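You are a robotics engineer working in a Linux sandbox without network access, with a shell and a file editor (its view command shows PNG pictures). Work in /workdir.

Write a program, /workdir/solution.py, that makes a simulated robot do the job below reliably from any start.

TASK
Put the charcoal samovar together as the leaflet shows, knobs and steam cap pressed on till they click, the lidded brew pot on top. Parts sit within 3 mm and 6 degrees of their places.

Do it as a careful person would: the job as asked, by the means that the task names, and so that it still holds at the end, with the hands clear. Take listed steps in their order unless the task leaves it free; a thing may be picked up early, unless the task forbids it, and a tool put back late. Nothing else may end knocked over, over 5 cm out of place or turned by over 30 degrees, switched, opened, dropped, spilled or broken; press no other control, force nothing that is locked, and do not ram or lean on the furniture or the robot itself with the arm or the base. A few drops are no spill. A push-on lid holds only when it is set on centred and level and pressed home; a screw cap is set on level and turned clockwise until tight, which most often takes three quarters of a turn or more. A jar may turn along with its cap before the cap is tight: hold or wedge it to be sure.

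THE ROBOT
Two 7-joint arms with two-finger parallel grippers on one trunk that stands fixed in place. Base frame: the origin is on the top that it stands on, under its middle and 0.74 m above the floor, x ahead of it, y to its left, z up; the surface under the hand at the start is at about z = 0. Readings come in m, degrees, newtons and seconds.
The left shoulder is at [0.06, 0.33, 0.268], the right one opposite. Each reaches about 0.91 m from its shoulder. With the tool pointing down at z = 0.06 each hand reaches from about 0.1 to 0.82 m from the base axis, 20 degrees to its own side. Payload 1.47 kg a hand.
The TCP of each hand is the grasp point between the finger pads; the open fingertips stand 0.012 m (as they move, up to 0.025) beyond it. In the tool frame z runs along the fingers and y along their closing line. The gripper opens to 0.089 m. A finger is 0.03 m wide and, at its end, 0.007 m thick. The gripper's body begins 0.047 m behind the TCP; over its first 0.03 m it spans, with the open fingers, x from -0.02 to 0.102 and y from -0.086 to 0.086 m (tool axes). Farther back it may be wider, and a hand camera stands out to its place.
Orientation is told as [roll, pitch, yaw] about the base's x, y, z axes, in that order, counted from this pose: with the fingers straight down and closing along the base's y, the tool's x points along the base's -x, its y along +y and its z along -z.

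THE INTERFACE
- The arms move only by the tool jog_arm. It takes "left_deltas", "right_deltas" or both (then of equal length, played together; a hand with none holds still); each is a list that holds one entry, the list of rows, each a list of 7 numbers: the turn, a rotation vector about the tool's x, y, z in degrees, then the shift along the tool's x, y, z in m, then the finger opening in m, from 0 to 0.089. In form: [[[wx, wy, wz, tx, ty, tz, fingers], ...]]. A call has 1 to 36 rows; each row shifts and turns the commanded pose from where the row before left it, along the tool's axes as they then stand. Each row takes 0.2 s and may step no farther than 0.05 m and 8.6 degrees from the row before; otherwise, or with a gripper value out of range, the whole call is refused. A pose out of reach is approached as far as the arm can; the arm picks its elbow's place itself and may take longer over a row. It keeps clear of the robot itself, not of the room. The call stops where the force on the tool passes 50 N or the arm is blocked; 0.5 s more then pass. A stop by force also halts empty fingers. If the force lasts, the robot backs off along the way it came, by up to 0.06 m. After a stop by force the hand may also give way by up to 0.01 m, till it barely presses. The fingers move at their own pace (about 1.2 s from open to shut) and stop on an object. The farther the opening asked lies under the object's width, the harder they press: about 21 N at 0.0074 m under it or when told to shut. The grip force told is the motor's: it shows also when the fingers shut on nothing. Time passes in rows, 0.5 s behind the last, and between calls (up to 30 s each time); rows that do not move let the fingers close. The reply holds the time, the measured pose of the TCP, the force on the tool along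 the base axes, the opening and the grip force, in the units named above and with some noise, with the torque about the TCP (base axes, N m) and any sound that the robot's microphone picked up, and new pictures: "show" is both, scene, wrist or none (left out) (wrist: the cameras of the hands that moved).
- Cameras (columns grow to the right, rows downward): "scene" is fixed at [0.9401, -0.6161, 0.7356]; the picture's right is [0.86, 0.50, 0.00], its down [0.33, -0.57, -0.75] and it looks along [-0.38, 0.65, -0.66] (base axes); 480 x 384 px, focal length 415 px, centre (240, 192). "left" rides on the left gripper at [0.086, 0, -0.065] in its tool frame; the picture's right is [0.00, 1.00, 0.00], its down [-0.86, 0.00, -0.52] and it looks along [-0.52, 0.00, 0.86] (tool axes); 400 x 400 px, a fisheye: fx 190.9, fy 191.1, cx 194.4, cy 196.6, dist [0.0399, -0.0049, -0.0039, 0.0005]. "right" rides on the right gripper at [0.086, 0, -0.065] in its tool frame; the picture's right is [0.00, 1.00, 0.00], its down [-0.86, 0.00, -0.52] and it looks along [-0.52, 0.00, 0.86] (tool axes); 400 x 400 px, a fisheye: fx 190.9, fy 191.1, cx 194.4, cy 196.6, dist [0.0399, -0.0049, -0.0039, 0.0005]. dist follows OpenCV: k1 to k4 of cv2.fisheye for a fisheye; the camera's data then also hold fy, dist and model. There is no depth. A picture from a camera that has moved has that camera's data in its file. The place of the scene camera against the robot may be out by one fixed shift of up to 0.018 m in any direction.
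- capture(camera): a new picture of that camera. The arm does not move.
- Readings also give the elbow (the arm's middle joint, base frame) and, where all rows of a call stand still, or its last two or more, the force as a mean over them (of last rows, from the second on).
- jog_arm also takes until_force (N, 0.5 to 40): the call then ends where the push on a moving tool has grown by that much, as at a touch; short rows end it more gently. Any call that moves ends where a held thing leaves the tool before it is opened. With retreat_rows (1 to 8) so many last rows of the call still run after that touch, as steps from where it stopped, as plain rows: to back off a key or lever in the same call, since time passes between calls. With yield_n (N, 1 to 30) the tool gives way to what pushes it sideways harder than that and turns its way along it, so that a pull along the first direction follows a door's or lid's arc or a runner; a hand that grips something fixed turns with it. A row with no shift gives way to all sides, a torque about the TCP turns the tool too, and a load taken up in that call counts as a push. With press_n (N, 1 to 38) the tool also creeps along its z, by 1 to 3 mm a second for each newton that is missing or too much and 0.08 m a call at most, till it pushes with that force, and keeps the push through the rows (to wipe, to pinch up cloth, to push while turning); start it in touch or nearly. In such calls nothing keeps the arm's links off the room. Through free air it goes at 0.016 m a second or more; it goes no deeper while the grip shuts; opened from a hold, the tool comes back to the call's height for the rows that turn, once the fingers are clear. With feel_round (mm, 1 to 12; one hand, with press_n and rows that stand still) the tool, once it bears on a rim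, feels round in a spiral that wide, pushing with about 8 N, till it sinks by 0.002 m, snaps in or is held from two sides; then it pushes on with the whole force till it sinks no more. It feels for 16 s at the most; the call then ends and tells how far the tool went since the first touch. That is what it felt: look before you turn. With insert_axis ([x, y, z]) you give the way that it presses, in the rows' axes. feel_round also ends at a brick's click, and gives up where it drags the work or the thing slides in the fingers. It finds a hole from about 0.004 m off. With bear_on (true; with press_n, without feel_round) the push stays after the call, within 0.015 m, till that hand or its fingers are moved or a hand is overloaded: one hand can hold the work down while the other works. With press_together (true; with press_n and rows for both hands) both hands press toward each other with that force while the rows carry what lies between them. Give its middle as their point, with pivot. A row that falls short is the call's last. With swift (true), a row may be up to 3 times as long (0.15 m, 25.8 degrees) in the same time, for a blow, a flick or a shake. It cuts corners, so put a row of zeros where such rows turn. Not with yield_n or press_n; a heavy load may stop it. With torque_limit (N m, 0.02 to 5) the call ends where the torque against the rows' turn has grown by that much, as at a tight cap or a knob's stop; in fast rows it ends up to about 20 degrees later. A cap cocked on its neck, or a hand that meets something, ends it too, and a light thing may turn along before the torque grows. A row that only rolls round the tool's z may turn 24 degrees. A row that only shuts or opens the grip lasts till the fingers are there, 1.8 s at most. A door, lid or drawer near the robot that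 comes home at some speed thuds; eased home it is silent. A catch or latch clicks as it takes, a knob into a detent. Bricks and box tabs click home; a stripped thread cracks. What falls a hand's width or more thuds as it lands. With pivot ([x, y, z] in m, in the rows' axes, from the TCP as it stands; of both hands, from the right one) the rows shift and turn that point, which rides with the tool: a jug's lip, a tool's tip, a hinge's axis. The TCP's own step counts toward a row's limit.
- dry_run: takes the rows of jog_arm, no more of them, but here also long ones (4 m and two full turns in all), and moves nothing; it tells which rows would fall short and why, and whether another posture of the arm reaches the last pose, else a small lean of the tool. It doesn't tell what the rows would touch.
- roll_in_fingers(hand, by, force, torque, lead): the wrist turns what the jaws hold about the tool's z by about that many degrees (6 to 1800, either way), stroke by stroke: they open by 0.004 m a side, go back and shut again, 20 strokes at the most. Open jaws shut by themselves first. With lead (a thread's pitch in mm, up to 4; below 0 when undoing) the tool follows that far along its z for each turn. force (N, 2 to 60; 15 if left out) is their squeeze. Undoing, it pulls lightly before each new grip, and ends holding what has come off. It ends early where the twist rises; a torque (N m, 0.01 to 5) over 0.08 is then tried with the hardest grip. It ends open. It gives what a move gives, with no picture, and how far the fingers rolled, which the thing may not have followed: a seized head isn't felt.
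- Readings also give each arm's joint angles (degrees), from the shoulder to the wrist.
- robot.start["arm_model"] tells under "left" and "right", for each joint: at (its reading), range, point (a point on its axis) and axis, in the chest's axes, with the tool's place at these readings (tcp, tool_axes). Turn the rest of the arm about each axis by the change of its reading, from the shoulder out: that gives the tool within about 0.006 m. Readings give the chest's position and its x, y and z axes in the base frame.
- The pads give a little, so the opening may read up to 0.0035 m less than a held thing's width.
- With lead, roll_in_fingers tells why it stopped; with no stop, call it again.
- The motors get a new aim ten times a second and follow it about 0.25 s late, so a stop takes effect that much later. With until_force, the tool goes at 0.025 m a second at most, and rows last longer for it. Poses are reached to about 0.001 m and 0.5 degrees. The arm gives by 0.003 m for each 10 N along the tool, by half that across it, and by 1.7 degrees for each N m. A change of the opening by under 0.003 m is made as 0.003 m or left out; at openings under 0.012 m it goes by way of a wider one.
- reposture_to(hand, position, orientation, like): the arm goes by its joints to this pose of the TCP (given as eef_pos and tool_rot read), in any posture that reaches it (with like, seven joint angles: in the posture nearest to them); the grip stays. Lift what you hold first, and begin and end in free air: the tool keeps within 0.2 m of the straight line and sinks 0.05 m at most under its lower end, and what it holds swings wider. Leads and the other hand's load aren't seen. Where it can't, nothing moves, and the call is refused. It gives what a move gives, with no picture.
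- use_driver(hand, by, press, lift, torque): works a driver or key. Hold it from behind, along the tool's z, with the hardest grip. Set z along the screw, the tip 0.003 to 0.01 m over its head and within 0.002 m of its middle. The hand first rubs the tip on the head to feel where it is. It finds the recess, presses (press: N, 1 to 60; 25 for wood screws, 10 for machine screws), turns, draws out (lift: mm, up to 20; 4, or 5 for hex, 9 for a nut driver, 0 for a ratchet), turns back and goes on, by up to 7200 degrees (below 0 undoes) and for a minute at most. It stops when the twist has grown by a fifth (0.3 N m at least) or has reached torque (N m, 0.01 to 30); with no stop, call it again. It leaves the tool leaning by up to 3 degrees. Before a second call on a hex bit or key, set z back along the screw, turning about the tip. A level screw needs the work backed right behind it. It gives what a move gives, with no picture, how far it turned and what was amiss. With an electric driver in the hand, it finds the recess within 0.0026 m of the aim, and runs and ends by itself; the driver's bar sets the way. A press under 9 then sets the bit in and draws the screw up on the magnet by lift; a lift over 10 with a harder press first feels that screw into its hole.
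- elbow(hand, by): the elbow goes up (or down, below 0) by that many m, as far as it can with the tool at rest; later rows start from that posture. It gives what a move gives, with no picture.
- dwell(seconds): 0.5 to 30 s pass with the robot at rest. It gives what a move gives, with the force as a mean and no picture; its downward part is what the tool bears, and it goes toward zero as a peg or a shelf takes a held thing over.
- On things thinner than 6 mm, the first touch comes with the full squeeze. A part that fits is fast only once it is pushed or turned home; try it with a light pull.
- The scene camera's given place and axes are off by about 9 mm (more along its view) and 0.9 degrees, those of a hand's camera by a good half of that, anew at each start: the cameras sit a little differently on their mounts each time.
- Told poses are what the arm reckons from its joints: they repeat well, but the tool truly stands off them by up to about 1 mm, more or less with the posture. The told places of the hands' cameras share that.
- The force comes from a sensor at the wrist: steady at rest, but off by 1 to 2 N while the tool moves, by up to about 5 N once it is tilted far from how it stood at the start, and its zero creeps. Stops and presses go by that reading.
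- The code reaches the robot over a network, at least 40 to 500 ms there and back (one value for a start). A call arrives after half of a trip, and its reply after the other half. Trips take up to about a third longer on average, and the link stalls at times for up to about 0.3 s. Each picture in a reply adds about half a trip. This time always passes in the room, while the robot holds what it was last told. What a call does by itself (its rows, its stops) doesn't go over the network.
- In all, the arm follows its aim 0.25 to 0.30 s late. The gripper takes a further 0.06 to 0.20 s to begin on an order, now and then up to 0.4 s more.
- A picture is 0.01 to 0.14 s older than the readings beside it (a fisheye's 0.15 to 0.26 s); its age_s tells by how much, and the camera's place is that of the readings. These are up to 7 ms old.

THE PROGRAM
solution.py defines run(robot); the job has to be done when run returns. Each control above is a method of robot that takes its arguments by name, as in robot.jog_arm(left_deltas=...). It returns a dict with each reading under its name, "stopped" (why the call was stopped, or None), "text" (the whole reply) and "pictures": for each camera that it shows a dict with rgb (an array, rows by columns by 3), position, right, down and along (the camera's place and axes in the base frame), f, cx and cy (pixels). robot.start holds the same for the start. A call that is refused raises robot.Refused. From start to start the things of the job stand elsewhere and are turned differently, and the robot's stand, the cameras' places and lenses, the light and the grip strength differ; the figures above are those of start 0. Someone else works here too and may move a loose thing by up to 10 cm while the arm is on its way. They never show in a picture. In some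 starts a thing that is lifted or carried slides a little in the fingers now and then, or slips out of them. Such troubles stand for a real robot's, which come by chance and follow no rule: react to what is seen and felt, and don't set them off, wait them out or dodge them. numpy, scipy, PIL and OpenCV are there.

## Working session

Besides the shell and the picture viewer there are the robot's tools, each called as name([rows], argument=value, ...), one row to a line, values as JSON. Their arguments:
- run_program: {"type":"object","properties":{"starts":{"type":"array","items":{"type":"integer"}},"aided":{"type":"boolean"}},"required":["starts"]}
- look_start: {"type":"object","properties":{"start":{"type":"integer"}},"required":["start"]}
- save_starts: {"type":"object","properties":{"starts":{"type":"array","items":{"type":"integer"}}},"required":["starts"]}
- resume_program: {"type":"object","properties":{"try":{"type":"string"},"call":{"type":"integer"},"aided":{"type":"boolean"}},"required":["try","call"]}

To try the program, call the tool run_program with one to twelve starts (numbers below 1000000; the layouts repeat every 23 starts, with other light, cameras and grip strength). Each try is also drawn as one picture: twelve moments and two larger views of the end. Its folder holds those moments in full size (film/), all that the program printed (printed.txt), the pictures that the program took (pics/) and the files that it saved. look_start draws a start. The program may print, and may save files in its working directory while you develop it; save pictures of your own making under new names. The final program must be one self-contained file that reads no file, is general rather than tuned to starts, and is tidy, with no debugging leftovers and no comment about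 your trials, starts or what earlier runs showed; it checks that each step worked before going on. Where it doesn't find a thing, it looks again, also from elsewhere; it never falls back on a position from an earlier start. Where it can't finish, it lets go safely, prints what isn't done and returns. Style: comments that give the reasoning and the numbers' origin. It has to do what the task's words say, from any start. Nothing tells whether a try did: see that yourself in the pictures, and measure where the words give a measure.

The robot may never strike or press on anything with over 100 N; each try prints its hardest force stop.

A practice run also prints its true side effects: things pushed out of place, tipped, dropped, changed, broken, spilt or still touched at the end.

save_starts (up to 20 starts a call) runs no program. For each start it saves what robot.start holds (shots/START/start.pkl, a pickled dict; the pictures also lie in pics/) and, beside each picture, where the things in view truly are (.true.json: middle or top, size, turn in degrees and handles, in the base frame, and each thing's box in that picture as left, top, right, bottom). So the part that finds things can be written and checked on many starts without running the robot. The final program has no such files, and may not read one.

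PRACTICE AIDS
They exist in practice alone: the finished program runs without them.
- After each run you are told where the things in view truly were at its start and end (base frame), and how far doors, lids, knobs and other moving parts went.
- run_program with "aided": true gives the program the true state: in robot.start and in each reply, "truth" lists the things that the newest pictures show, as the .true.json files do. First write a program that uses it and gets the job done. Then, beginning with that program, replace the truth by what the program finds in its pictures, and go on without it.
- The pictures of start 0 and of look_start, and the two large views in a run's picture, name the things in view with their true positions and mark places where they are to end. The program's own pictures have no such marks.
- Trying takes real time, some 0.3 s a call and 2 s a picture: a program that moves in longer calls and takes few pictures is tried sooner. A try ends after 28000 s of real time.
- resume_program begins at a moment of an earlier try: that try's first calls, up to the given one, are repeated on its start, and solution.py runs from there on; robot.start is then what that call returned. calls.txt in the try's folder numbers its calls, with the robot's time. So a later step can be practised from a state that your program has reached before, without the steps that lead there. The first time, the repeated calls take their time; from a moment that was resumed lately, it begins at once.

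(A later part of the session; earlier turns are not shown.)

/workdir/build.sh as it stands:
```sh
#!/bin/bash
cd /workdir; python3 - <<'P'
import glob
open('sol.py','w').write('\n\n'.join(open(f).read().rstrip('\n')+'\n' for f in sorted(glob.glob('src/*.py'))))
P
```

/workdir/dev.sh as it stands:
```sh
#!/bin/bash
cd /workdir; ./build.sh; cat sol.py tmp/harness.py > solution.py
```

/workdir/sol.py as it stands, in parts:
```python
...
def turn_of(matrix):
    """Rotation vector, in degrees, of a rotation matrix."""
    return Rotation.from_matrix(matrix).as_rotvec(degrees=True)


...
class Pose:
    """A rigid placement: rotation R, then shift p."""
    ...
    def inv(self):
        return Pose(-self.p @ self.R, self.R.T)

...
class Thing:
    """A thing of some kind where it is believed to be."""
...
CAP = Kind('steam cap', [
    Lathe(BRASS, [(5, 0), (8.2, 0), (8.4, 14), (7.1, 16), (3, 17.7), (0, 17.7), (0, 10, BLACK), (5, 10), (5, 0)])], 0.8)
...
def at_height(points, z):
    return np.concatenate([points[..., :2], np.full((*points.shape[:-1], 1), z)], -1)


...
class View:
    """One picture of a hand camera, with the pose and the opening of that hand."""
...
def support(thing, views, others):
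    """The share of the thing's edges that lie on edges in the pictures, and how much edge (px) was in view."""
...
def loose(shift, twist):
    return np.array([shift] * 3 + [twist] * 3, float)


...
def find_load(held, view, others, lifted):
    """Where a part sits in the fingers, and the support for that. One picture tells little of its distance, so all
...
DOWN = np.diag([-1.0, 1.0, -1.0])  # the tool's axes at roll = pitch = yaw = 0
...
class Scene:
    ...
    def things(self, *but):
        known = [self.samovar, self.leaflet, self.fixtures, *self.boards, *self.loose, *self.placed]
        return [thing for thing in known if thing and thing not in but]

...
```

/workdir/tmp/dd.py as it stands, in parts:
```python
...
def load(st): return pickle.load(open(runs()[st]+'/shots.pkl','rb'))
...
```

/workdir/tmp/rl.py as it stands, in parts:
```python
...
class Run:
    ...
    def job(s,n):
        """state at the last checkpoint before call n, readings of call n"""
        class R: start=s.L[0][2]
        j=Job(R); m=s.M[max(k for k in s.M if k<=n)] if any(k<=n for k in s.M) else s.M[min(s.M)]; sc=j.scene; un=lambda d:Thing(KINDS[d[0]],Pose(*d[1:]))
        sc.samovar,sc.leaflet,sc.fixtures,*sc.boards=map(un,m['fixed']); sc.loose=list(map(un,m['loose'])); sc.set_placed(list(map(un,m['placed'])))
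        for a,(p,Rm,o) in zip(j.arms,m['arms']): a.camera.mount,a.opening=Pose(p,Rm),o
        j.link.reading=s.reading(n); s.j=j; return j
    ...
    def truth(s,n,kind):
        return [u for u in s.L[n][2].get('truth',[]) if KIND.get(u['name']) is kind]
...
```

```bash
cd /workdir; ls runs/027_start80 runs/027_start80/film; wc -l runs/027_start8*/calls.txt; head -5 runs/027_start80/calls.txt | cut -c1-400; ls runs/027_start80/pics | wc -l; ls runs/027_start80/pics | head -5; diff sol.py solution.py && echo same; cat tmp/acc.py
```

```text
runs/027_start80:
calls.txt
film
film.png
pics
printed.txt
solution.py

runs/027_start80/film:
00_0s.png
01_47s.png
02_109s.png
03_162s.png
04_231s.png
05_319s.png
06_492s.png
07_679s.png
08_884s.png
09_1032s.png
10_1208s.png
11_1391s.png
  686 runs/027_start80/calls.txt
  766 runs/027_start81/calls.txt
 1452 total
1 3.7 s reposture_to
2 5.2 s reposture_to
3 5.3 s capture
4 7.8 s reposture_to
5 8.0 s capture
288
000_left.json
000_left.png
000_right.json
000_right.png
000_scene.json
same
"""true error of the placed parts in the samovar frame, from the aided logs (mean over pictures after the part was placed)"""
from rl import *
PL={GRIP:[(88,0,126),(-88,0,126)],KEY:[(0,-88,99)],FLUE:[(0,0,126)],LID:[(0,0,159)],CAP:[(0,40,165)],KNOB:[(40,0,167),(-40,0,167)],CROWN:[(0,0,192)],POT:[(0,0,225)],POT_LID:[(0,0,257)]}
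for run in sys.argv[1:]:
    L=pickle.load(open(glob.glob(f'runs/{run}*')[0]+'/log.pkl','rb')); last={}
    for name,a,r in L:
        if name!='capture' or isinstance(r,str): continue
        T=r.get('truth') or []; s=[u for u in T if u['name']=='charcoal samovar']
        if not s: continue
        S=tpose(s[0])
        for u in T:
            k=KIND.get(u['name'])
            if k in PL:
                c=S.inv(np.array(u['centre']))*1e3
                for i,p in enumerate(PL[k]):
                    if np.linalg.norm(c-p)<8: last[(list(PL).index(k),i)]=(k,c-p,(u['yaw']-s[0]['yaw']+90)%180-90,u.get('tilt'))
    print(run,' | '.join(f"{k.name[-4:]} {np.linalg.norm(d):.1f}"+(f" y{y:.0f}" if k.period or k is GRIP else '')+(f" t{t}" if t else '') for _,(k,d,y,t) in sorted(last.items())))
```

View /workdir/runs/027_start81/film.png

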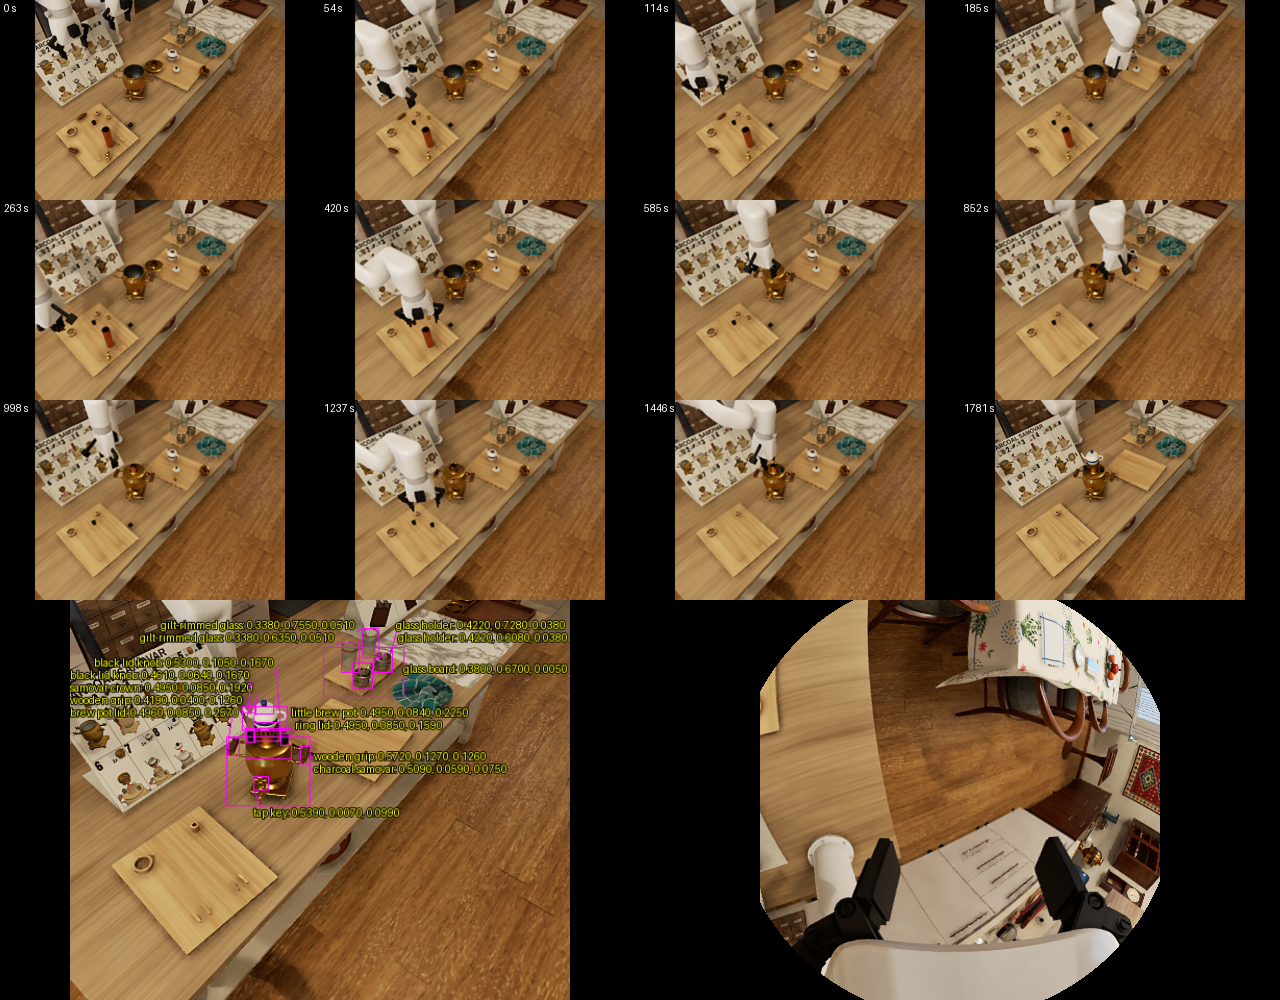

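```bash
cd /workdir && for s in 80 81; do echo == $s; python3 - <<E
import itertools
L=[l.split() for l in open('runs/027_start$s/calls.txt')]
k=0;out=[]
for l in L:
    if l[3]=='capture': k+=1; out.append(f'C{k}@{l[0]}')
    else: out.append(l[3][0]+(''.join(l[4:])[:30]))
print(' '.join(a if (n:=len(list(g)))==1 else f'{a}*{n}' for a,g in itertools.groupby(out)))
E
done; ls runs/027_start80/pics | sed -n 6,20p; cat runs/027_start80/pics/010_*.json | head -c 900
```

```text
== 80
r*2 C1@3 r C2@5 r C3@7 r C4@9 r C5@11 r C6@13 r C7@15 r C8@17 r C9@19 r C10@21 r C11@23 r*2 C12@26 r C13@28 r C14@30 r C15@32 r C16@34 r C17@36 r j C18@39 r C19@41 r C20@43 r C21@45 r C22@47 r j C23@50 j r j C24@54 j r j C25@58 j*2 r j C26@63 j*2 C27@66 j*2 r*2 j C28@72 j*2 C29@75 j*9 r*2 j C30@88 j r j C31@92 j r*2 j C32@97 j r j C33@101 j r j C34@105 j r j r j C35@111 j*3 C36@115 j*2 r j C37@120 j C38@122 j*8 r j C39@133 j r j C40@137 j r*2 j C41@142 j r j C42@146 j r j C43@150 j r j r j C44@156 j*3 C45@160 j*2 r j C46@165 j C47@167 j*6 r j C48@176 j r j C49@180 j r*2 C50@184 r C51@186 r C52@188 j*2 r j C53@193 j*2 C54@196 j*2 r C55@200 j*2 C56@203 j*6 r j C57@212 j r j C58@216 j r*2 j C59@221 j r j C60@225 j r j C61@229 j*2 r j C62@234 j*3 C63@238 j*2 r j C64@243 j*2 C65@246 j*7 r j C66@256 j r j C67@260 j r j C68@264 j r*2 j C69@269 j r j C70@273 j r j C71@277 j*2 r j C72@282 j*3 C73@286 j*2 r j C74@291 j*2 C75@294 j*67 r j C76@364 j*6 r j C77@373 j r j C78@377 j r j C79@381 j r*2 j C80@386 j r j C81@390 j r j C82@394 j r j C83@398 j r j C84@402 j r j C85@406 j r j C86@410 j r j C87@414 j r j C88@418 j*2 r j C89@423 j*2 C90@426 j*2 r j C91@431 j*2 C92@434 j*6 r j*11 r j C93@455 j r j C94@459 j r j C95@463 j*2 r j C96@468 j*3 C97@472 j*2 r j C98@477 j C99@479 j*9 r j*11 r*2 j C100@504 j r j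 C101@508 j r j C102@512 j*2 r j C103@517 j*3 C104@521 j*2 r C105@525 j*2 C106@528 j*8 r j*11 r*2 C107@551 r C108@553 r C109@555 j*2 r j C110@560 j*2 C111@563 j*2 r j C112@568 j C113@570 j*7 r C114@579 r C115@581 j r j C116@585 j r j C117@589 j r j C118@593 j*2 r j C119@598 j*2 C120@601 j*2 r j C121@606 j C122@608 j*5 r C123@615 r C124@617 r j C125@620 j r j C126@624 j r j C127@628 j*2 r j C128@633 j*3 C129@637 j*2 r j C130@642 j*2 C131@645 j*7 r C132@654 r C133@656 j r j C134@660 j r j C135@664 j r j C136@668 j r j C137@672 j r j C138@676 j r j C139@680 j r C140@683 r C141@685 r
== 81
r*2 C1@3 r C2@5 r C3@7 r C4@9 r C5@11 r C6@13 r C7@15 r C8@17 r C9@19 r C10@21 r C11@23 r*2 C12@26 r C13@28 r C14@30 r C15@32 r C16@34 r C17@36 r j C18@39 r C19@41 r C20@43 r C21@45 r C22@47 r j C23@50 j r j C24@54 j r j C25@58 j r j r j C26@64 j*6 C27@71 j*2 r j C28@76 j*2 C29@79 j*7 r j C30@89 j r j C31@93 j r*2 j C32@98 j r j C33@102 j r j C34@106 j*2 r j C35@111 j*2 C36@114 j*2 r j C37@119 j C38@121 j*8 r j C39@132 j r j C40@136 j r j C41@140 j r j C42@144 j r j C43@148 j*2 r j C44@153 j*5 C45@159 j*2 r j C46@164 j C47@166 j*8 r j C48@177 j r j C49@181 j r j C50@185 r C51@187 r C52@189 j*2 r j C53@194 j*3 C54@198 j*2 r j C55@203 j*2 C56@206 j*5 r C57@213 j r j C58@217 j r*2 j C59@222 j r j C60@226 j r j C61@230 j*2 r j C62@235 j*3 C63@239 j*2 r j C64@244 j*2 C65@247 j*8 r j C66@258 j r j C67@262 j r j C68@266 j r*2 j C69@271 j r j C70@275 j r j C71@279 j r j r j C72@285 j*2 C73@288 j*2 r j C74@293 j*2 C75@296 j*66 r j C76@365 j*6 r j C77@374 j r j C78@378 j r j C79@382 j r j C80@386 j r j C81@390 j r j C82@394 j r j C83@398 j r j C84@402 j r j C85@406 j r j C86@410 j r j C87@414 j r j C88@418 j r C89@421 r C90@423 r C91@425 r j C92@428 j r j C93@432 j r j C94@436 j r j C95@440 j r j C96@444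 j r j C97@448 j r j C98@452 j r j C99@456 j r j C100@460 j r j C101@464 j r j C102@468 j r j C103@472 j*2 r j C104@477 j*6 C105@484 j*2 r j C106@489 j C107@491 j*8 r j*7 r j C108@510 j r j C109@514 j r j C110@518 j*2 r j C111@523 j*2 C112@526 j*2 r*2 j C113@532 j*6 r*2 j C114@542 j r j C115@546 j r j C116@550 j*2 r j C117@555 j*5 C118@561 j*2 r j C119@566 j*2 C120@569 j*8 r j*11 r j C121@592 j r j C122@596 j r j C123@600 j*2 r j C124@605 j*2 C125@608 j*2 r j C126@613 j C127@615 j*7 r j*11 r*2 C128@637 r C129@639 r C130@641 j*2 r j C131@646 j*3 C132@650 j*2 r C133@654 j*2 C134@657 j*7 r C135@666 r C136@668 j r j C137@672 r C138@674 r C139@676 j r C140@679 j*2 C141@682 j*2 r j C142@687 j C143@689 j*7 r C144@698 r C145@700 r j C146@703 j r j C147@707 j r j C148@711 j*2 r j C149@716 j*2 C150@719 j*2 r j C151@724 j C152@726 j*7 r C153@735 r C154@737 r j C155@740 j r j C156@744 j r j C157@748 j r j C158@752 j r j C159@756 j r j C160@760 j r C161@763 r C162@765 r
000_scene.png
004_left.json
004_left.png
006_left.json
006_left.png
008_left.json
008_left.png
011_left.json
011_left.png
013_left.json
013_left.png
015_left.json
015_left.png
018_left.json
018_left.pngcat: 'runs/027_start80/pics/010_*.json': No such file or directory
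```

```bash
cd /workdir && python3 - <<'E'
import cv2,glob,numpy as np
rows=[]
for s,ks in((80,(67,68,74,75,92)),(81,(67,68,74,75,107))):
    F=sorted(f for f in glob.glob(f'runs/027_start{s}/pics/*.png') if not f.split('/')[-1].startswith('000'))
    print(len(F),[F[k-1][-14:] for k in ks])
    ims=[cv2.resize(cv2.imread(F[k-1])[90:310,85:305],(380,380),interpolation=cv2.INTER_CUBIC) for k in ks]
    rows.append(np.hstack(ims))
cv2.imwrite('tmp/a.png',np.vstack(rows))
E
sed -n '290,302p;355,366p' runs/027_start80/calls.txt | tr '\n' ';'
```

```text
141 ['s/300_left.png', 's/304_left.png', '/333_right.png', '/336_right.png', 's/483_left.png']
162 ['s/304_left.png', 's/308_left.png', 's/337_left.png', 's/340_left.png', 's/544_left.png']
290 594.0 s jog_arm;291 594.2 s capture;292 595.8 s jog_arm;293 598.7 s jog_arm;294 598.8 s capture;295 600.5 s jog_arm;296 601.5 s jog_arm;297 602.6 s jog_arm;298 604.7 s jog_arm;299 606.4 s jog_arm;300 608.0 s jog_arm;301 609.2 s jog_arm;302 610.3 s jog_arm;355 676.1 s jog_arm;356 677.2 s jog_arm;357 678.6 s jog_arm;358 679.6 s jog_arm;359 680.7 s jog_arm;360 682.2 s jog_arm;361 684.3 s jog_arm;362 688.6 s reposture_to;363 696.5 s jog_arm;364 696.5 s capture;365 697.7 s jog_arm;366 701.4 s jog_arm;
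```

View /workdir/tmp/a.png

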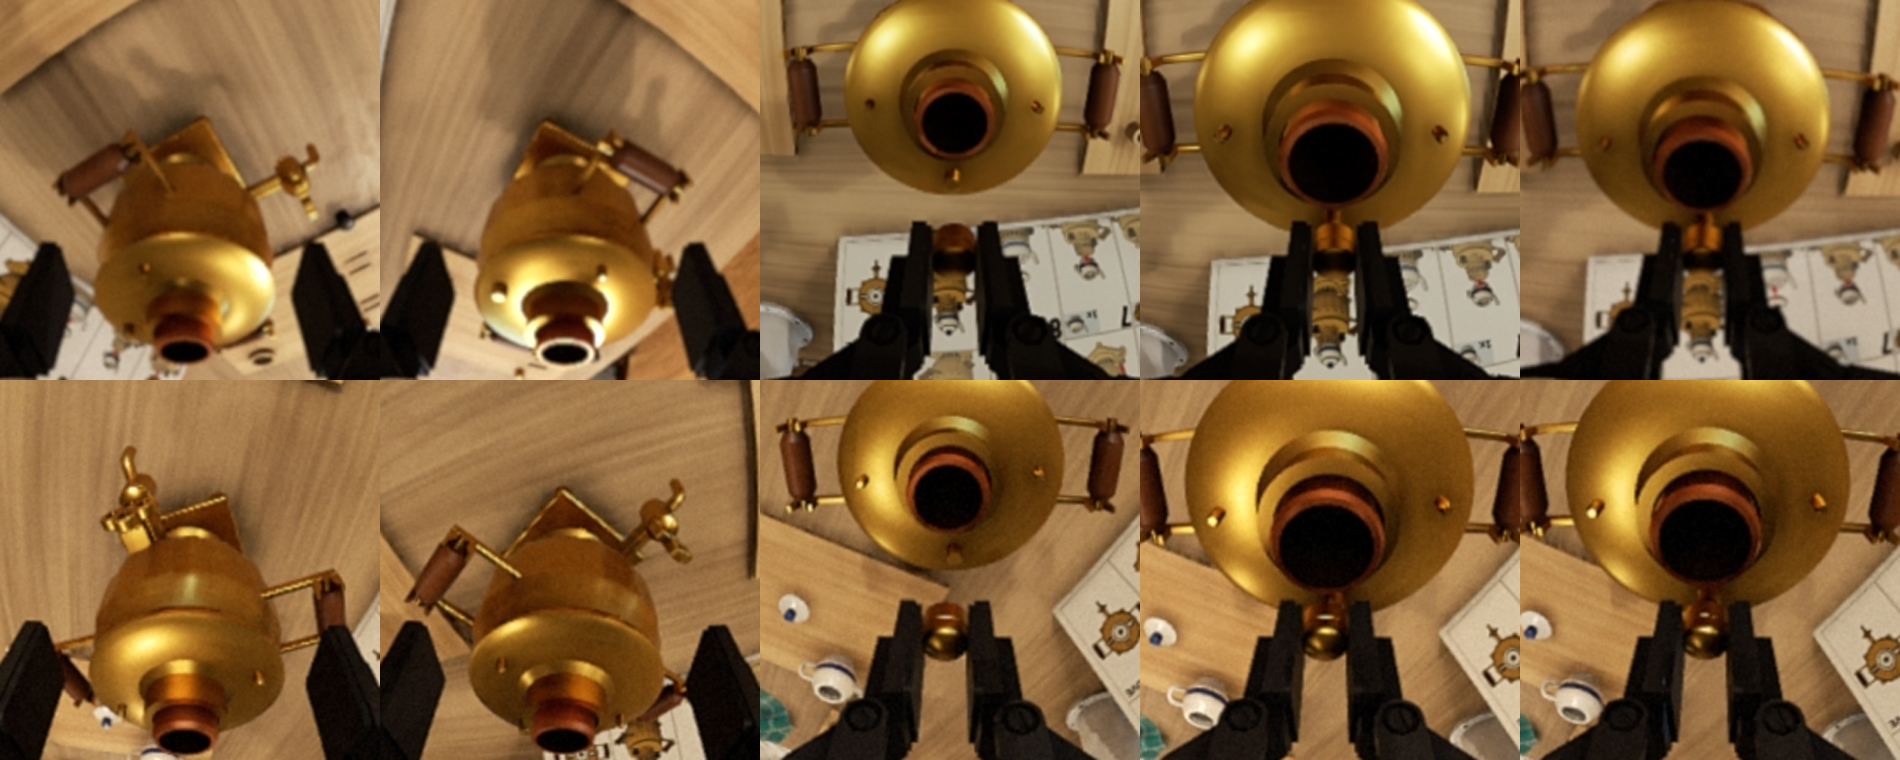

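```bash
cd /workdir && cp sol.py tmp/sol_027.py && ./dev.sh && echo '_UNTIL = 5' >> solution.py
```

```text
(no output)
```

run_program(starts=[80,81], aided=true)

```text
start 80: the program ran to its end; ended at 641 s after 326 calls; force stops 0; side effects: none; picture: runs/028_start80/film.png
truly, at the start (base frame, m): charcoal samovar middle [0.525, 0.039, 0.075], turned 90.0 degrees; copper flue middle [0.511, -0.339, 0.07], turned 36.0 degrees; ring lid middle [0.448, 0.221, 0.026], turned -171.0 degrees; tap key middle [0.44, -0.193, 0.037], turned -9.0 degrees; wooden grip middle [0.388, -0.113, 0.019], turned 36.0 degrees; wooden grip middle [0.504, -0.11, 0.019], turned 76.0 degrees; samovar crown middle [0.404, 0.342, 0.027], turned 1.0 degrees; little brew pot middle [0.601, 0.279, 0.036], turned -15.0 degrees; brew pot lid middle [0.581, 0.422, 0.023], turned 129.0 degrees; black lid knob middle [0.682, -0.205, 0.011], turned 169.0 degrees; black lid knob middle [0.62, -0.09, 0.011], turned -157.0 degrees; steam cap middle [0.605, -0.311, 0.019], turned 127.0 degrees; samovar leaflet middle [0.213, -0.051, 0.133], turned 98.0 degrees; polishing board middle [0.527, -0.222, 0.015], turned 92.0 degrees; drying board middle [0.542, 0.316, 0.005], turned 88.0 degrees
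truly, at the end (base frame, m): charcoal samovar middle [0.525, 0.039, 0.075], turned 91.0 degrees; copper flue middle [0.496, 0.039, 0.126], turned -45.0 degrees; ring lid middle [0.497, 0.039, 0.159], turned 92.0 degrees; tap key middle [0.585, 0.04, 0.099], turned -89.0 degrees; wooden grip middle [0.497, -0.049, 0.126], turned 90.0 degrees; wooden grip middle [0.494, 0.127, 0.126], turned -89.0 degrees; samovar crown middle [0.404, 0.342, 0.027], turned 1.0 degrees; little brew pot middle [0.601, 0.279, 0.036], turned -15.0 degrees; brew pot lid middle [0.581, 0.422, 0.023], turned 129.0 degrees; black lid knob middle [0.682, -0.205, 0.011], turned 169.0 degrees; black lid knob middle [0.62, -0.09, 0.011], turned -157.0 degrees; steam cap middle [0.457, 0.037, 0.165], turned 31.0 degrees; samovar leaflet middle [0.213, -0.051, 0.133], turned 98.0 degrees; polishing board middle [0.527, -0.222, 0.015], turned 92.0 degrees; gilt-rimmed glass middle [0.338, 0.635, 0.051], turned 90.0 degrees; drying board middle [0.542, 0.316, 0.005], turned 88.0 degrees
ed [0. 0. 0.] [0. 0. 0.] d[ 1.1 -1.  -0.6] tilt 0.2/1 yaw-1.5
[ 262   522s]   track True [[0.59, 912.0], [0.54, 71.22]] d[0.5 0.2 0. ] yaw-0.6
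[ 266   532s]     touch 3 short by [-0.1 -1.   8.2] F [-0.1 -0.2 -1.5]
[ 280   556s]   track True [[0.52, 2350.42], [0.44, 334.09]] d[0.1 0.2 0. ] yaw-0.5
[ 280   556s]   sits True [-0.5 -0.5  0.3] deg 1.4 d[0.2 0.5 0.3] tilt 0.4/0 yaw-0.2
[ 280   556s] DONE ring lid cpu 85
[ 280   556s] -- step 5 steam cap
[ 293   585s] examine steam cap [ 605.  -310.8   18.9] merit 0.71 d[ 0.   0.2 -0.1]
[ 293   585s] plan steam cap seat right cost 0.4 lean 0 0 w 16.8 open 37 29 gcost 0.10
[ 302   599s]   rest share 0.51 moved [0.3 0.1 0. ] [-0.  0.  0.] d[-0.1  0.2 -0.2] tilt 0.5/0
[ 303   601s]   taken w 16.8 grip 24.1 hover d[ 0.1  0.  -0.1]
[ 307   609s]   load share 0.42 moved [-0.1  0.2 -1.1] [-0.1 -0.1  0. ] d[-0.7 -0.5  0.6] tilt 0.1/0
[ 307   609s]   track True [[0.68, 1307.57], [0.58, 84.43]] d[-1.2 -0.2  0. ] yaw-0.4
[ 310   614s]   load share 0.44 moved [0. 0. 0.] [0. 0. 0.] d[-1.   0.2  0.6] tilt 0.3/1
[ 310   614s]   track True [[0.61, 1250.78], [0.71, 107.19]] d[-1.3 -0.4  0. ] yaw-0.4
[ 312   618s]     touch 3 short by [ 0.4 -0.   9.7] F [ 0.2 -0.1  0.5]
[ 319   632s]     touch 3 short by [0.  0.2 5.4] F [-0.3 -0.1  0.6]
[ 324   638s] HEARD snap
[ 325   639s]      press [452.9  37.4 199.6] [-0.3 -0.1  0.6] stopped in row 9 (right hand): the force on the tool changed by as much as was asked; the commanded pose now lies on the row's line, as far along as the tool got
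[ 325   639s]      press [451.7  36.3 198.7] [-0.2  0.4  6.1] 
[ 325   639s]      press [452.   37.  198.5] [-2.9 -2.2 12. ] 
[ 325   639s]      press [452.   37.1 198.3] [-4.6 -3.1 17.7] 
[ 325   639s]      press [451.6  37.3 198. ] [-4.1 -1.7 22.1] 
[ 325   639s]      press [451.7  36.9 197.1] [-6.  -2.3 27.6] 
[ 325   639s]      press [452.9  37.  199.4] [ 0.   0.2 -0.1] 
[ 326   641s] DONE steam cap cpu 92
[ 326   641s] -- step 6 lid knob
Traceback (most recent call last):
  File "solution.py", line 2350, in run
    _run(_spy)
    ~~~~^^^^^^
  File "solution.py", line 2164, in run
    job.work()
    ~~~~~~~~^^
  File "solution.py", line 2152, in work
    self.advance(step)
    ~~~~~~~~~~~~^^^^^^
  File "solution.py", line 2300, in _adv
    raise RuntimeError('enough')
RuntimeError: enough

[ 326   641s] END {'reposture_to': array([ 75. , 194.6, 218. ]), 'capture': array([75. , 48.7,  0. ]), 'jog_arm': array([175. , 417.4, 423. ])} pictures 75 cpu 92

start 81: the program ran to its end; ended at 744 s after 330 calls; force stops 0; side effects: none; picture: runs/028_start81/film.png
truly, at the start (base frame, m): charcoal samovar middle [0.509, 0.059, 0.075], turned 30.0 degrees; copper flue middle [0.621, -0.214, 0.07], turned -13.0 degrees; ring lid middle [0.446, 0.291, 0.026], turned -154.0 degrees; tap key middle [0.668, -0.263, 0.037], turned -53.0 degrees; wooden grip middle [0.411, -0.199, 0.019], turned -3.0 degrees; wooden grip middle [0.526, -0.333, 0.019], turned 105.0 degrees; samovar crown middle [0.696, 0.429, 0.024], turned -98.0 degrees; little brew pot middle [0.481, 0.419, 0.036], turned -5.0 degrees; brew pot lid middle [0.563, 0.348, 0.023], turned 163.0 degrees; black lid knob middle [0.484, -0.186, 0.021], turned -168.0 degrees; black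 lid knob middle [0.617, -0.086, 0.009], turned 170.0 degrees; steam cap middle [0.514, -0.124, 0.019], turned -15.0 degrees; samovar leaflet middle [0.186, -0.004, 0.133], turned 88.0 degrees; polishing board middle [0.54, -0.22, 0.015], turned 85.0 degrees; drying board middle [0.547, 0.363, 0.005], turned 95.0 degrees
truly, at the end (base frame, m): charcoal samovar middle [0.509, 0.059, 0.075], turned 30.0 degrees; copper flue middle [0.495, 0.084, 0.126], turned -110.0 degrees; ring lid middle [0.494, 0.085, 0.159], turned 28.0 degrees; tap key middle [0.539, 0.008, 0.099], turned 30.0 degrees; wooden grip middle [0.571, 0.129, 0.126], turned 30.0 degrees; wooden grip middle [0.419, 0.04, 0.126], turned -150.0 degrees; samovar crown middle [0.696, 0.429, 0.024], turned -98.0 degrees; little brew pot middle [0.481, 0.419, 0.036], turned -5.0 degrees; brew pot lid middle [0.563, 0.348, 0.023], turned 163.0 degrees; black lid knob middle [0.484, -0.186, 0.021], turned -168.0 degrees; black lid knob middle [0.617, -0.086, 0.009], turned 170.0 degrees; steam cap middle [0.475, 0.12, 0.165], turned -170.0 degrees; drying board middle [0.547, 0.363, 0.005], turned 95.0 degrees; samovar leaflet middle [0.186, -0.004, 0.133], turned 88.0 degrees; polishing board middle [0.54, -0.22, 0.015], turned 85.0 degrees
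 1.5]
[ 266   594s]   track True [[0.62, 2701.74], [0.61, 339.92]] d[0.5 1.5 0. ] yaw-0.3
[ 266   594s]   sits True [ 1.2 -0.2  0.1] deg 0.6 d[0.6 0.5 0.1] tilt 0.1/0 yaw-0.9
[ 266   594s] DONE ring lid cpu 81
[ 266   594s] -- step 5 steam cap
[ 279   641s] examine steam cap [ 512.7 -124.2   18.9] merit 0.70 d[-1.3 -0.2 -0.1]
[ 279   641s] plan steam cap seat left cost 0.4 lean 0 0 w 16.8 open 37 29 gcost 0.10
[ 288   670s]   rest share 0.45 moved [0.5 0.  0. ] [-0. -0.  0.] d[-0.3  1.1 -0.2] tilt 0.4/0
[ 289   672s]   taken w 16.7 grip 27.6 hover d[-0.2  0.7 -0.1]
[ 293   682s]   load share 0.39 moved [-0.1 -0.1 -1.7] [ 0.  -0.2 -0. ] d[ 0.6 -1.   1.5] tilt 0.2/1
[ 293   682s]   track True [[0.63, 1298.77], [0.66, 94.77]] d[0.9 1.9 0. ] yaw-0.1
[ 295   686s]   load share 0.50 moved [0. 0. 0.] [0. 0. 0.] d[ 0.6 -0.7  0.6] tilt 0.2/1
[ 295   686s]   track True [[0.62, 1205.03], [0.68, 116.69]] d[0.9 2.  0. ] yaw-0.1
[ 299   693s]     touch 3 short by [-0.1  0.2 14.7] F [-0.5 -0.3  1.5]
[ 304   700s]     touch 3 short by [-0.7  0.2 16.1] F [0.  0.4 1.1]
[ 307   704s]     touch 3 short by [ 0.4 -1.3 14.7] F [-0.4 -0.3  1.5]
[ 312   711s]     touch 3 short by [ 0.1 -0.3 14.2] F [ 1.  -0.9  1.4]
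[ 317   719s]     touch 3 short by [-0.2 -0.8  9.7] F [0.6 0.6 1.6]
[ 324   735s]     touch 3 short by [0.5 0.2 5.6] F [-0.8  0.8  2.1]
[ 328   740s] HEARD snap
[ 329   742s]      press [475.8 123.2 199.8] [-0.8  0.8  2.1] stopped in row 11 (left hand): the force on the tool changed by as much as was asked; the commanded pose now lies on the row's line, as far along as the tool got
[ 329   742s]      press [475.5 123.2 199.6] [-0.5  1.3  7.2] 
[ 329   742s]      press [475.6 123.3 199.4] [-1.2  1.9 13.7] 
[ 329   742s]      press [475.1 124.3 198.9] [-1.6  2.8 18.1] 
[ 329   742s]      press [475.2 124.  198.1] [-3.   2.4 23.9] 
[ 329   742s]      press [475.5 123.5 199.4] [-0.6  0.1  1.1] 
[ 330   744s] DONE steam cap cpu 90
[ 330   744s] -- step 6 lid knob
Traceback (most recent call last):
  File "solution.py", line 2350, in run
    _run(_spy)
    ~~~~^^^^^^
  File "solution.py", line 2164, in run
    job.work()
    ~~~~~~~~^^
  File "solution.py", line 2152, in work
    self.advance(step)
    ~~~~~~~~~~~~^^^^^^
  File "solution.py", line 2300, in _adv
    raise RuntimeError('enough')
RuntimeError: enough

[ 330   744s] END {'reposture_to': array([ 71. , 218.2, 266. ]), 'capture': array([75. , 62.1,  0. ]), 'jog_arm': array([184. , 481.3, 477.8])} pictures 75 cpu 90
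```

```bash
cd /workdir && cat > tmp/h4.py <<'E'
from rl import *
import json
np.set_printoptions(precision=1,suppress=True,linewidth=200)
for s,n in((80,302),(81,288)):
    r=Run(f'028_start{s}'); j=r.job(n); sc=j.scene
    F=sorted(f for f in glob.glob(f'runs/027_start{s}/pics/*.png') if not f.split('/')[-1].startswith('000'))
    ref=r.view(n); h=r.L[n][1]['camera']; lens=ref.tool.inv@ref.told
    def view(k):
        p=json.load(open(F[k-1][:-3]+'json')); p['rgb']=cv2.imread(F[k-1])[...,::-1].copy(); v=View(p,ref.camera,Pose(),.0168); v.tool=v.told@lens.inv; return v
    cap=next(p for p in sc.loose if p.kind is CAP); sc.loose.remove(cap)
    v=view(73); u=r.truth(n,CAP)[0]; held=Thing(CAP,Pose(at_height(v.tool.p,.010)))
    held,sh=find_load(held,v,sc.things(),False); load=v.tool.inv@held.pose; print(s,F[72][-14:],v.tool.p*1e3,load.p*1e3,sh)
    for k in(74,75):
        v=view(k); held=Thing(CAP,v.tool@load); new,sh=find_load(held,v,sc.things(),True)
        print('  ',k,'tool z %.1f'%(v.tool.p[2]*1e3),'moved',(new.middle-held.middle)*1e3,'share %.2f'%sh,'stay',np.round(support(held,[v],sc.things()),2),'new',np.round(support(new,[v],sc.things()),2)); load=v.tool.inv@new.pose
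E
./py tmp/h4.py; grep -h "  load" runs/02[1-8]*/printed.txt | sed -E 's/.*moved \[([^]]*)\].*/\1/' | awk '{z=$3; if(z<-3)a++; else if(z<-1)b++; else if(z<1)c++; else if(z<3)d++; else e++} END{print "up>3",a,"up1-3",b,"still",c,"down1-3",d,"down>3",e}'
```

```text
80 /328_right.png [ 603.8 -310.9   42.1] [-0.9  0.1 32.1] 0.5618115795313829
   74 tool z 238.8 moved [0. 0. 0.] share 0.64 stay [ 0.6 50.2] new [ 0.6 50.2]
   75 tool z 199.9 moved [0. 0. 0.] share 0.64 stay [ 0.6 50.2] new [ 0.6 50.2]
81 s/332_left.png [ 514.3 -123.6   42.3] [ 1.3  0.  32.3] 0.41263104647992466
   74 tool z 238.7 moved [0. 0. 0.] share 0.62 stay [ 0.6 51.8] new [ 0.6 51.8]
   75 tool z 200.2 moved [0. 0. 0.] share 0.53 stay [ 0.5 51.8] new [ 0.5 51.8]
up>3  up1-3 12 still 298 down1-3 23 down>3 8
```

```bash
cd /workdir && d(){ awk -v a=$2 -v b=$3 'NR>=a&&NR<=b{printf "%s:%.1f%s ",$1,$2-p,substr($4,1,1)} {p=$2} END{print "\n"}' runs/$1/calls.txt; }; d 027_start80 291 362; d 027_start80 431 445; d 028_start80 307 320; d 027_start81 293 363; d 027_start81 489 502; d 028_start81 293 320
cat >> tmp/h4.py <<'E'
    for k in {80:(90,91,92),81:(105,106,107)}[s]: print('   second try',k,F[k-1][-14:],view(k).tool.p*1e3, turn_of(view(k).tool.R@DOWN))
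    for k in (73,74,75): print('   first try',k,view(k).tool.p*1e3, turn_of(view(k).tool.R@DOWN))
    for k in range(n,n+12):
        if r.L[k][0]=='capture': print('   rerun',k,r.view(k).tool.p*1e3,turn_of(r.view(k).tool.R@DOWN))
E
./py tmp/h4.py
```

```text
291:0.2c 292:1.6j 293:2.9j 294:0.1c 295:1.7j 296:1.0j 297:1.1j 298:2.1j 299:1.7j 300:1.6j 301:1.2j 302:1.1j 303:1.0j 304:1.1j 305:2.0j 306:1.4j 307:1.6j 308:1.2j 309:1.1j 310:1.1j 311:1.0j 312:2.1j 313:1.4j 314:1.5j 315:1.3j 316:1.0j 317:1.0j 318:1.1j 319:1.7j 320:1.3j 321:1.0j 322:1.8j 323:1.2j 324:1.0j 325:1.1j 326:1.0j 327:1.7j 328:1.2j 329:1.1j 330:1.1j 331:1.0j 332:2.0j 333:1.5j 334:1.6j 335:1.2j 336:1.1j 337:1.0j 338:1.1j 339:1.4j 340:1.1j 341:1.0j 342:1.1j 343:1.0j 344:1.5j 345:1.1j 346:1.0j 347:1.1j 348:1.2j 349:1.1j 350:1.1j 351:1.0j 352:1.4j 353:1.0j 354:1.1j 355:1.0j 356:1.1j 357:1.4j 358:1.0j 359:1.1j 360:1.5j 361:2.1j 362:4.3r 

431:0.1c 432:1.8j 433:2.8j 434:0.1c 435:1.8j 436:2.3j 437:1.2j 438:2.0j 439:3.2j 440:1.4j 441:2.7r 442:1.9j 443:2.6j 444:1.1j 445:1.0j 

307:1.9j 308:2.8j 309:0.1c 310:1.9j 311:2.0j 312:1.2j 313:2.1j 314:2.7j 315:1.5j 316:2.7r 317:1.8j 318:2.5j 319:1.0j 320:1.1j 

293:0.3c 294:2.1j 295:3.1j 296:0.3c 297:2.0j 298:1.3j 299:1.2j 300:1.5j 301:1.3j 302:1.2j 303:1.2j 304:1.6j 305:1.3j 306:1.2j 307:1.3j 308:1.2j 309:1.6j 310:1.3j 311:1.3j 312:1.2j 313:1.2j 314:1.6j 315:1.2j 316:1.3j 317:1.2j 318:1.2j 319:1.6j 320:1.2j 321:1.3j 322:1.2j 323:1.3j 324:1.6j 325:1.3j 326:1.2j 327:1.2j 328:1.4j 329:1.6j 330:1.2j 331:1.2j 332:1.2j 333:1.3j 334:1.6j 335:1.2j 336:1.2j 337:1.3j 338:1.3j 339:1.5j 340:1.2j 341:1.2j 342:1.3j 343:1.2j 344:1.6j 345:1.2j 346:1.3j 347:1.2j 348:1.2j 349:2.3j 350:1.7j 351:1.6j 352:1.5j 353:1.2j 354:1.3j 355:1.3j 356:1.4j 357:1.2j 358:1.3j 359:1.2j 360:1.3j 361:1.6j 362:2.4j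 363:1.7r 

489:0.3c 490:3.7j 491:0.3c 492:2.1j 493:1.3j 494:1.3j 495:2.3j 496:1.5j 497:2.2j 498:3.1j 499:1.8j 500:2.9r 501:2.0j 502:3.1j 

293:0.3c 294:3.9j 295:0.3c 296:2.2j 297:1.2j 298:1.3j 299:1.9j 300:1.4j 301:1.2j 302:1.3j 303:1.2j 304:1.7j 305:1.2j 306:1.3j 307:1.9j 308:1.4j 309:1.3j 310:1.2j 311:1.2j 312:2.0j 313:1.5j 314:1.2j 315:1.3j 316:1.2j 317:2.5j 318:1.4j 319:2.2j 320:3.0j 

80 /328_right.png [ 603.8 -310.9   42.1] [-0.9  0.1 32.1] 0.5618115795313829
   74 tool z 238.8 moved [0. 0. 0.] share 0.64 stay [ 0.6 50.2] new [ 0.6 50.2]
   75 tool z 199.9 moved [0. 0. 0.] share 0.64 stay [ 0.6 50.2] new [ 0.6 50.2]
   second try 90 s/475_left.png [ 517.6 -145.2   38.7] [ -0.1   0.4 152.7]
   second try 91 s/480_left.png [455.4  37.2 235.7] [   0.    -0.2 -177.6]
   second try 92 s/483_left.png [456.6  38.  199. ] [   0.    -0.2 -177.6]
   first try 73 [ 603.8 -310.9   42.1] [-0.5  0.3 68.6]
   first try 74 [455.3  37.4 238.8] [   0.2   -0.3 -178.4]
   first try 75 [453.4  36.7 199.9] [   0.9   -0.  -178.9]
   rerun 302 [ 604.7 -311.    41.8] [ -0.1  -0.5 -84.4]
   rerun 307 [457.1  37.7 238.4] [  -0.    -0.  -179.2]
   rerun 310 [455.6  37.4 201.4] [   0.5    0.3 -178.7]
81 s/332_left.png [ 514.3 -123.6   42.3] [ 1.3  0.  32.3] 0.41263104647992466
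   74 tool z 238.7 moved [0. 0. 0.] share 0.62 stay [ 0.6 51.8] new [ 0.6 51.8]
   75 tool z 200.2 moved [0. 0. 0.] share 0.53 stay [ 0.5 51.8] new [ 0.5 51.8]
   second try 105 s/537_left.png [604.8 285.3  42.6] [  0.7  -0.3 158.5]
   second try 106 s/542_left.png [476.1 122.4 239.1] [  0.2   0.2 120.9]
   second try 107 s/544_left.png [474.7 121.7 203.1] [  0.1   0.2 120.9]
   first try 73 [ 514.3 -123.6   42.3] [  0.1   0.  -92.5]
   first try 74 [475.7 122.2 238.7] [ -0.1  -0.2 119.3]
   first try 75 [476.3 121.9 200.2] [  0.2   0.4 119.3]
   rerun 288 [ 513.6 -123.7   41.8] [  0.   -0.5 -88.2]
   rerun 293 [476.2 120.6 237.8] [  0.    0.  119.4]
   rerun 295 [475.2 121.9 200.9] [  0.    0.  119.9]
```

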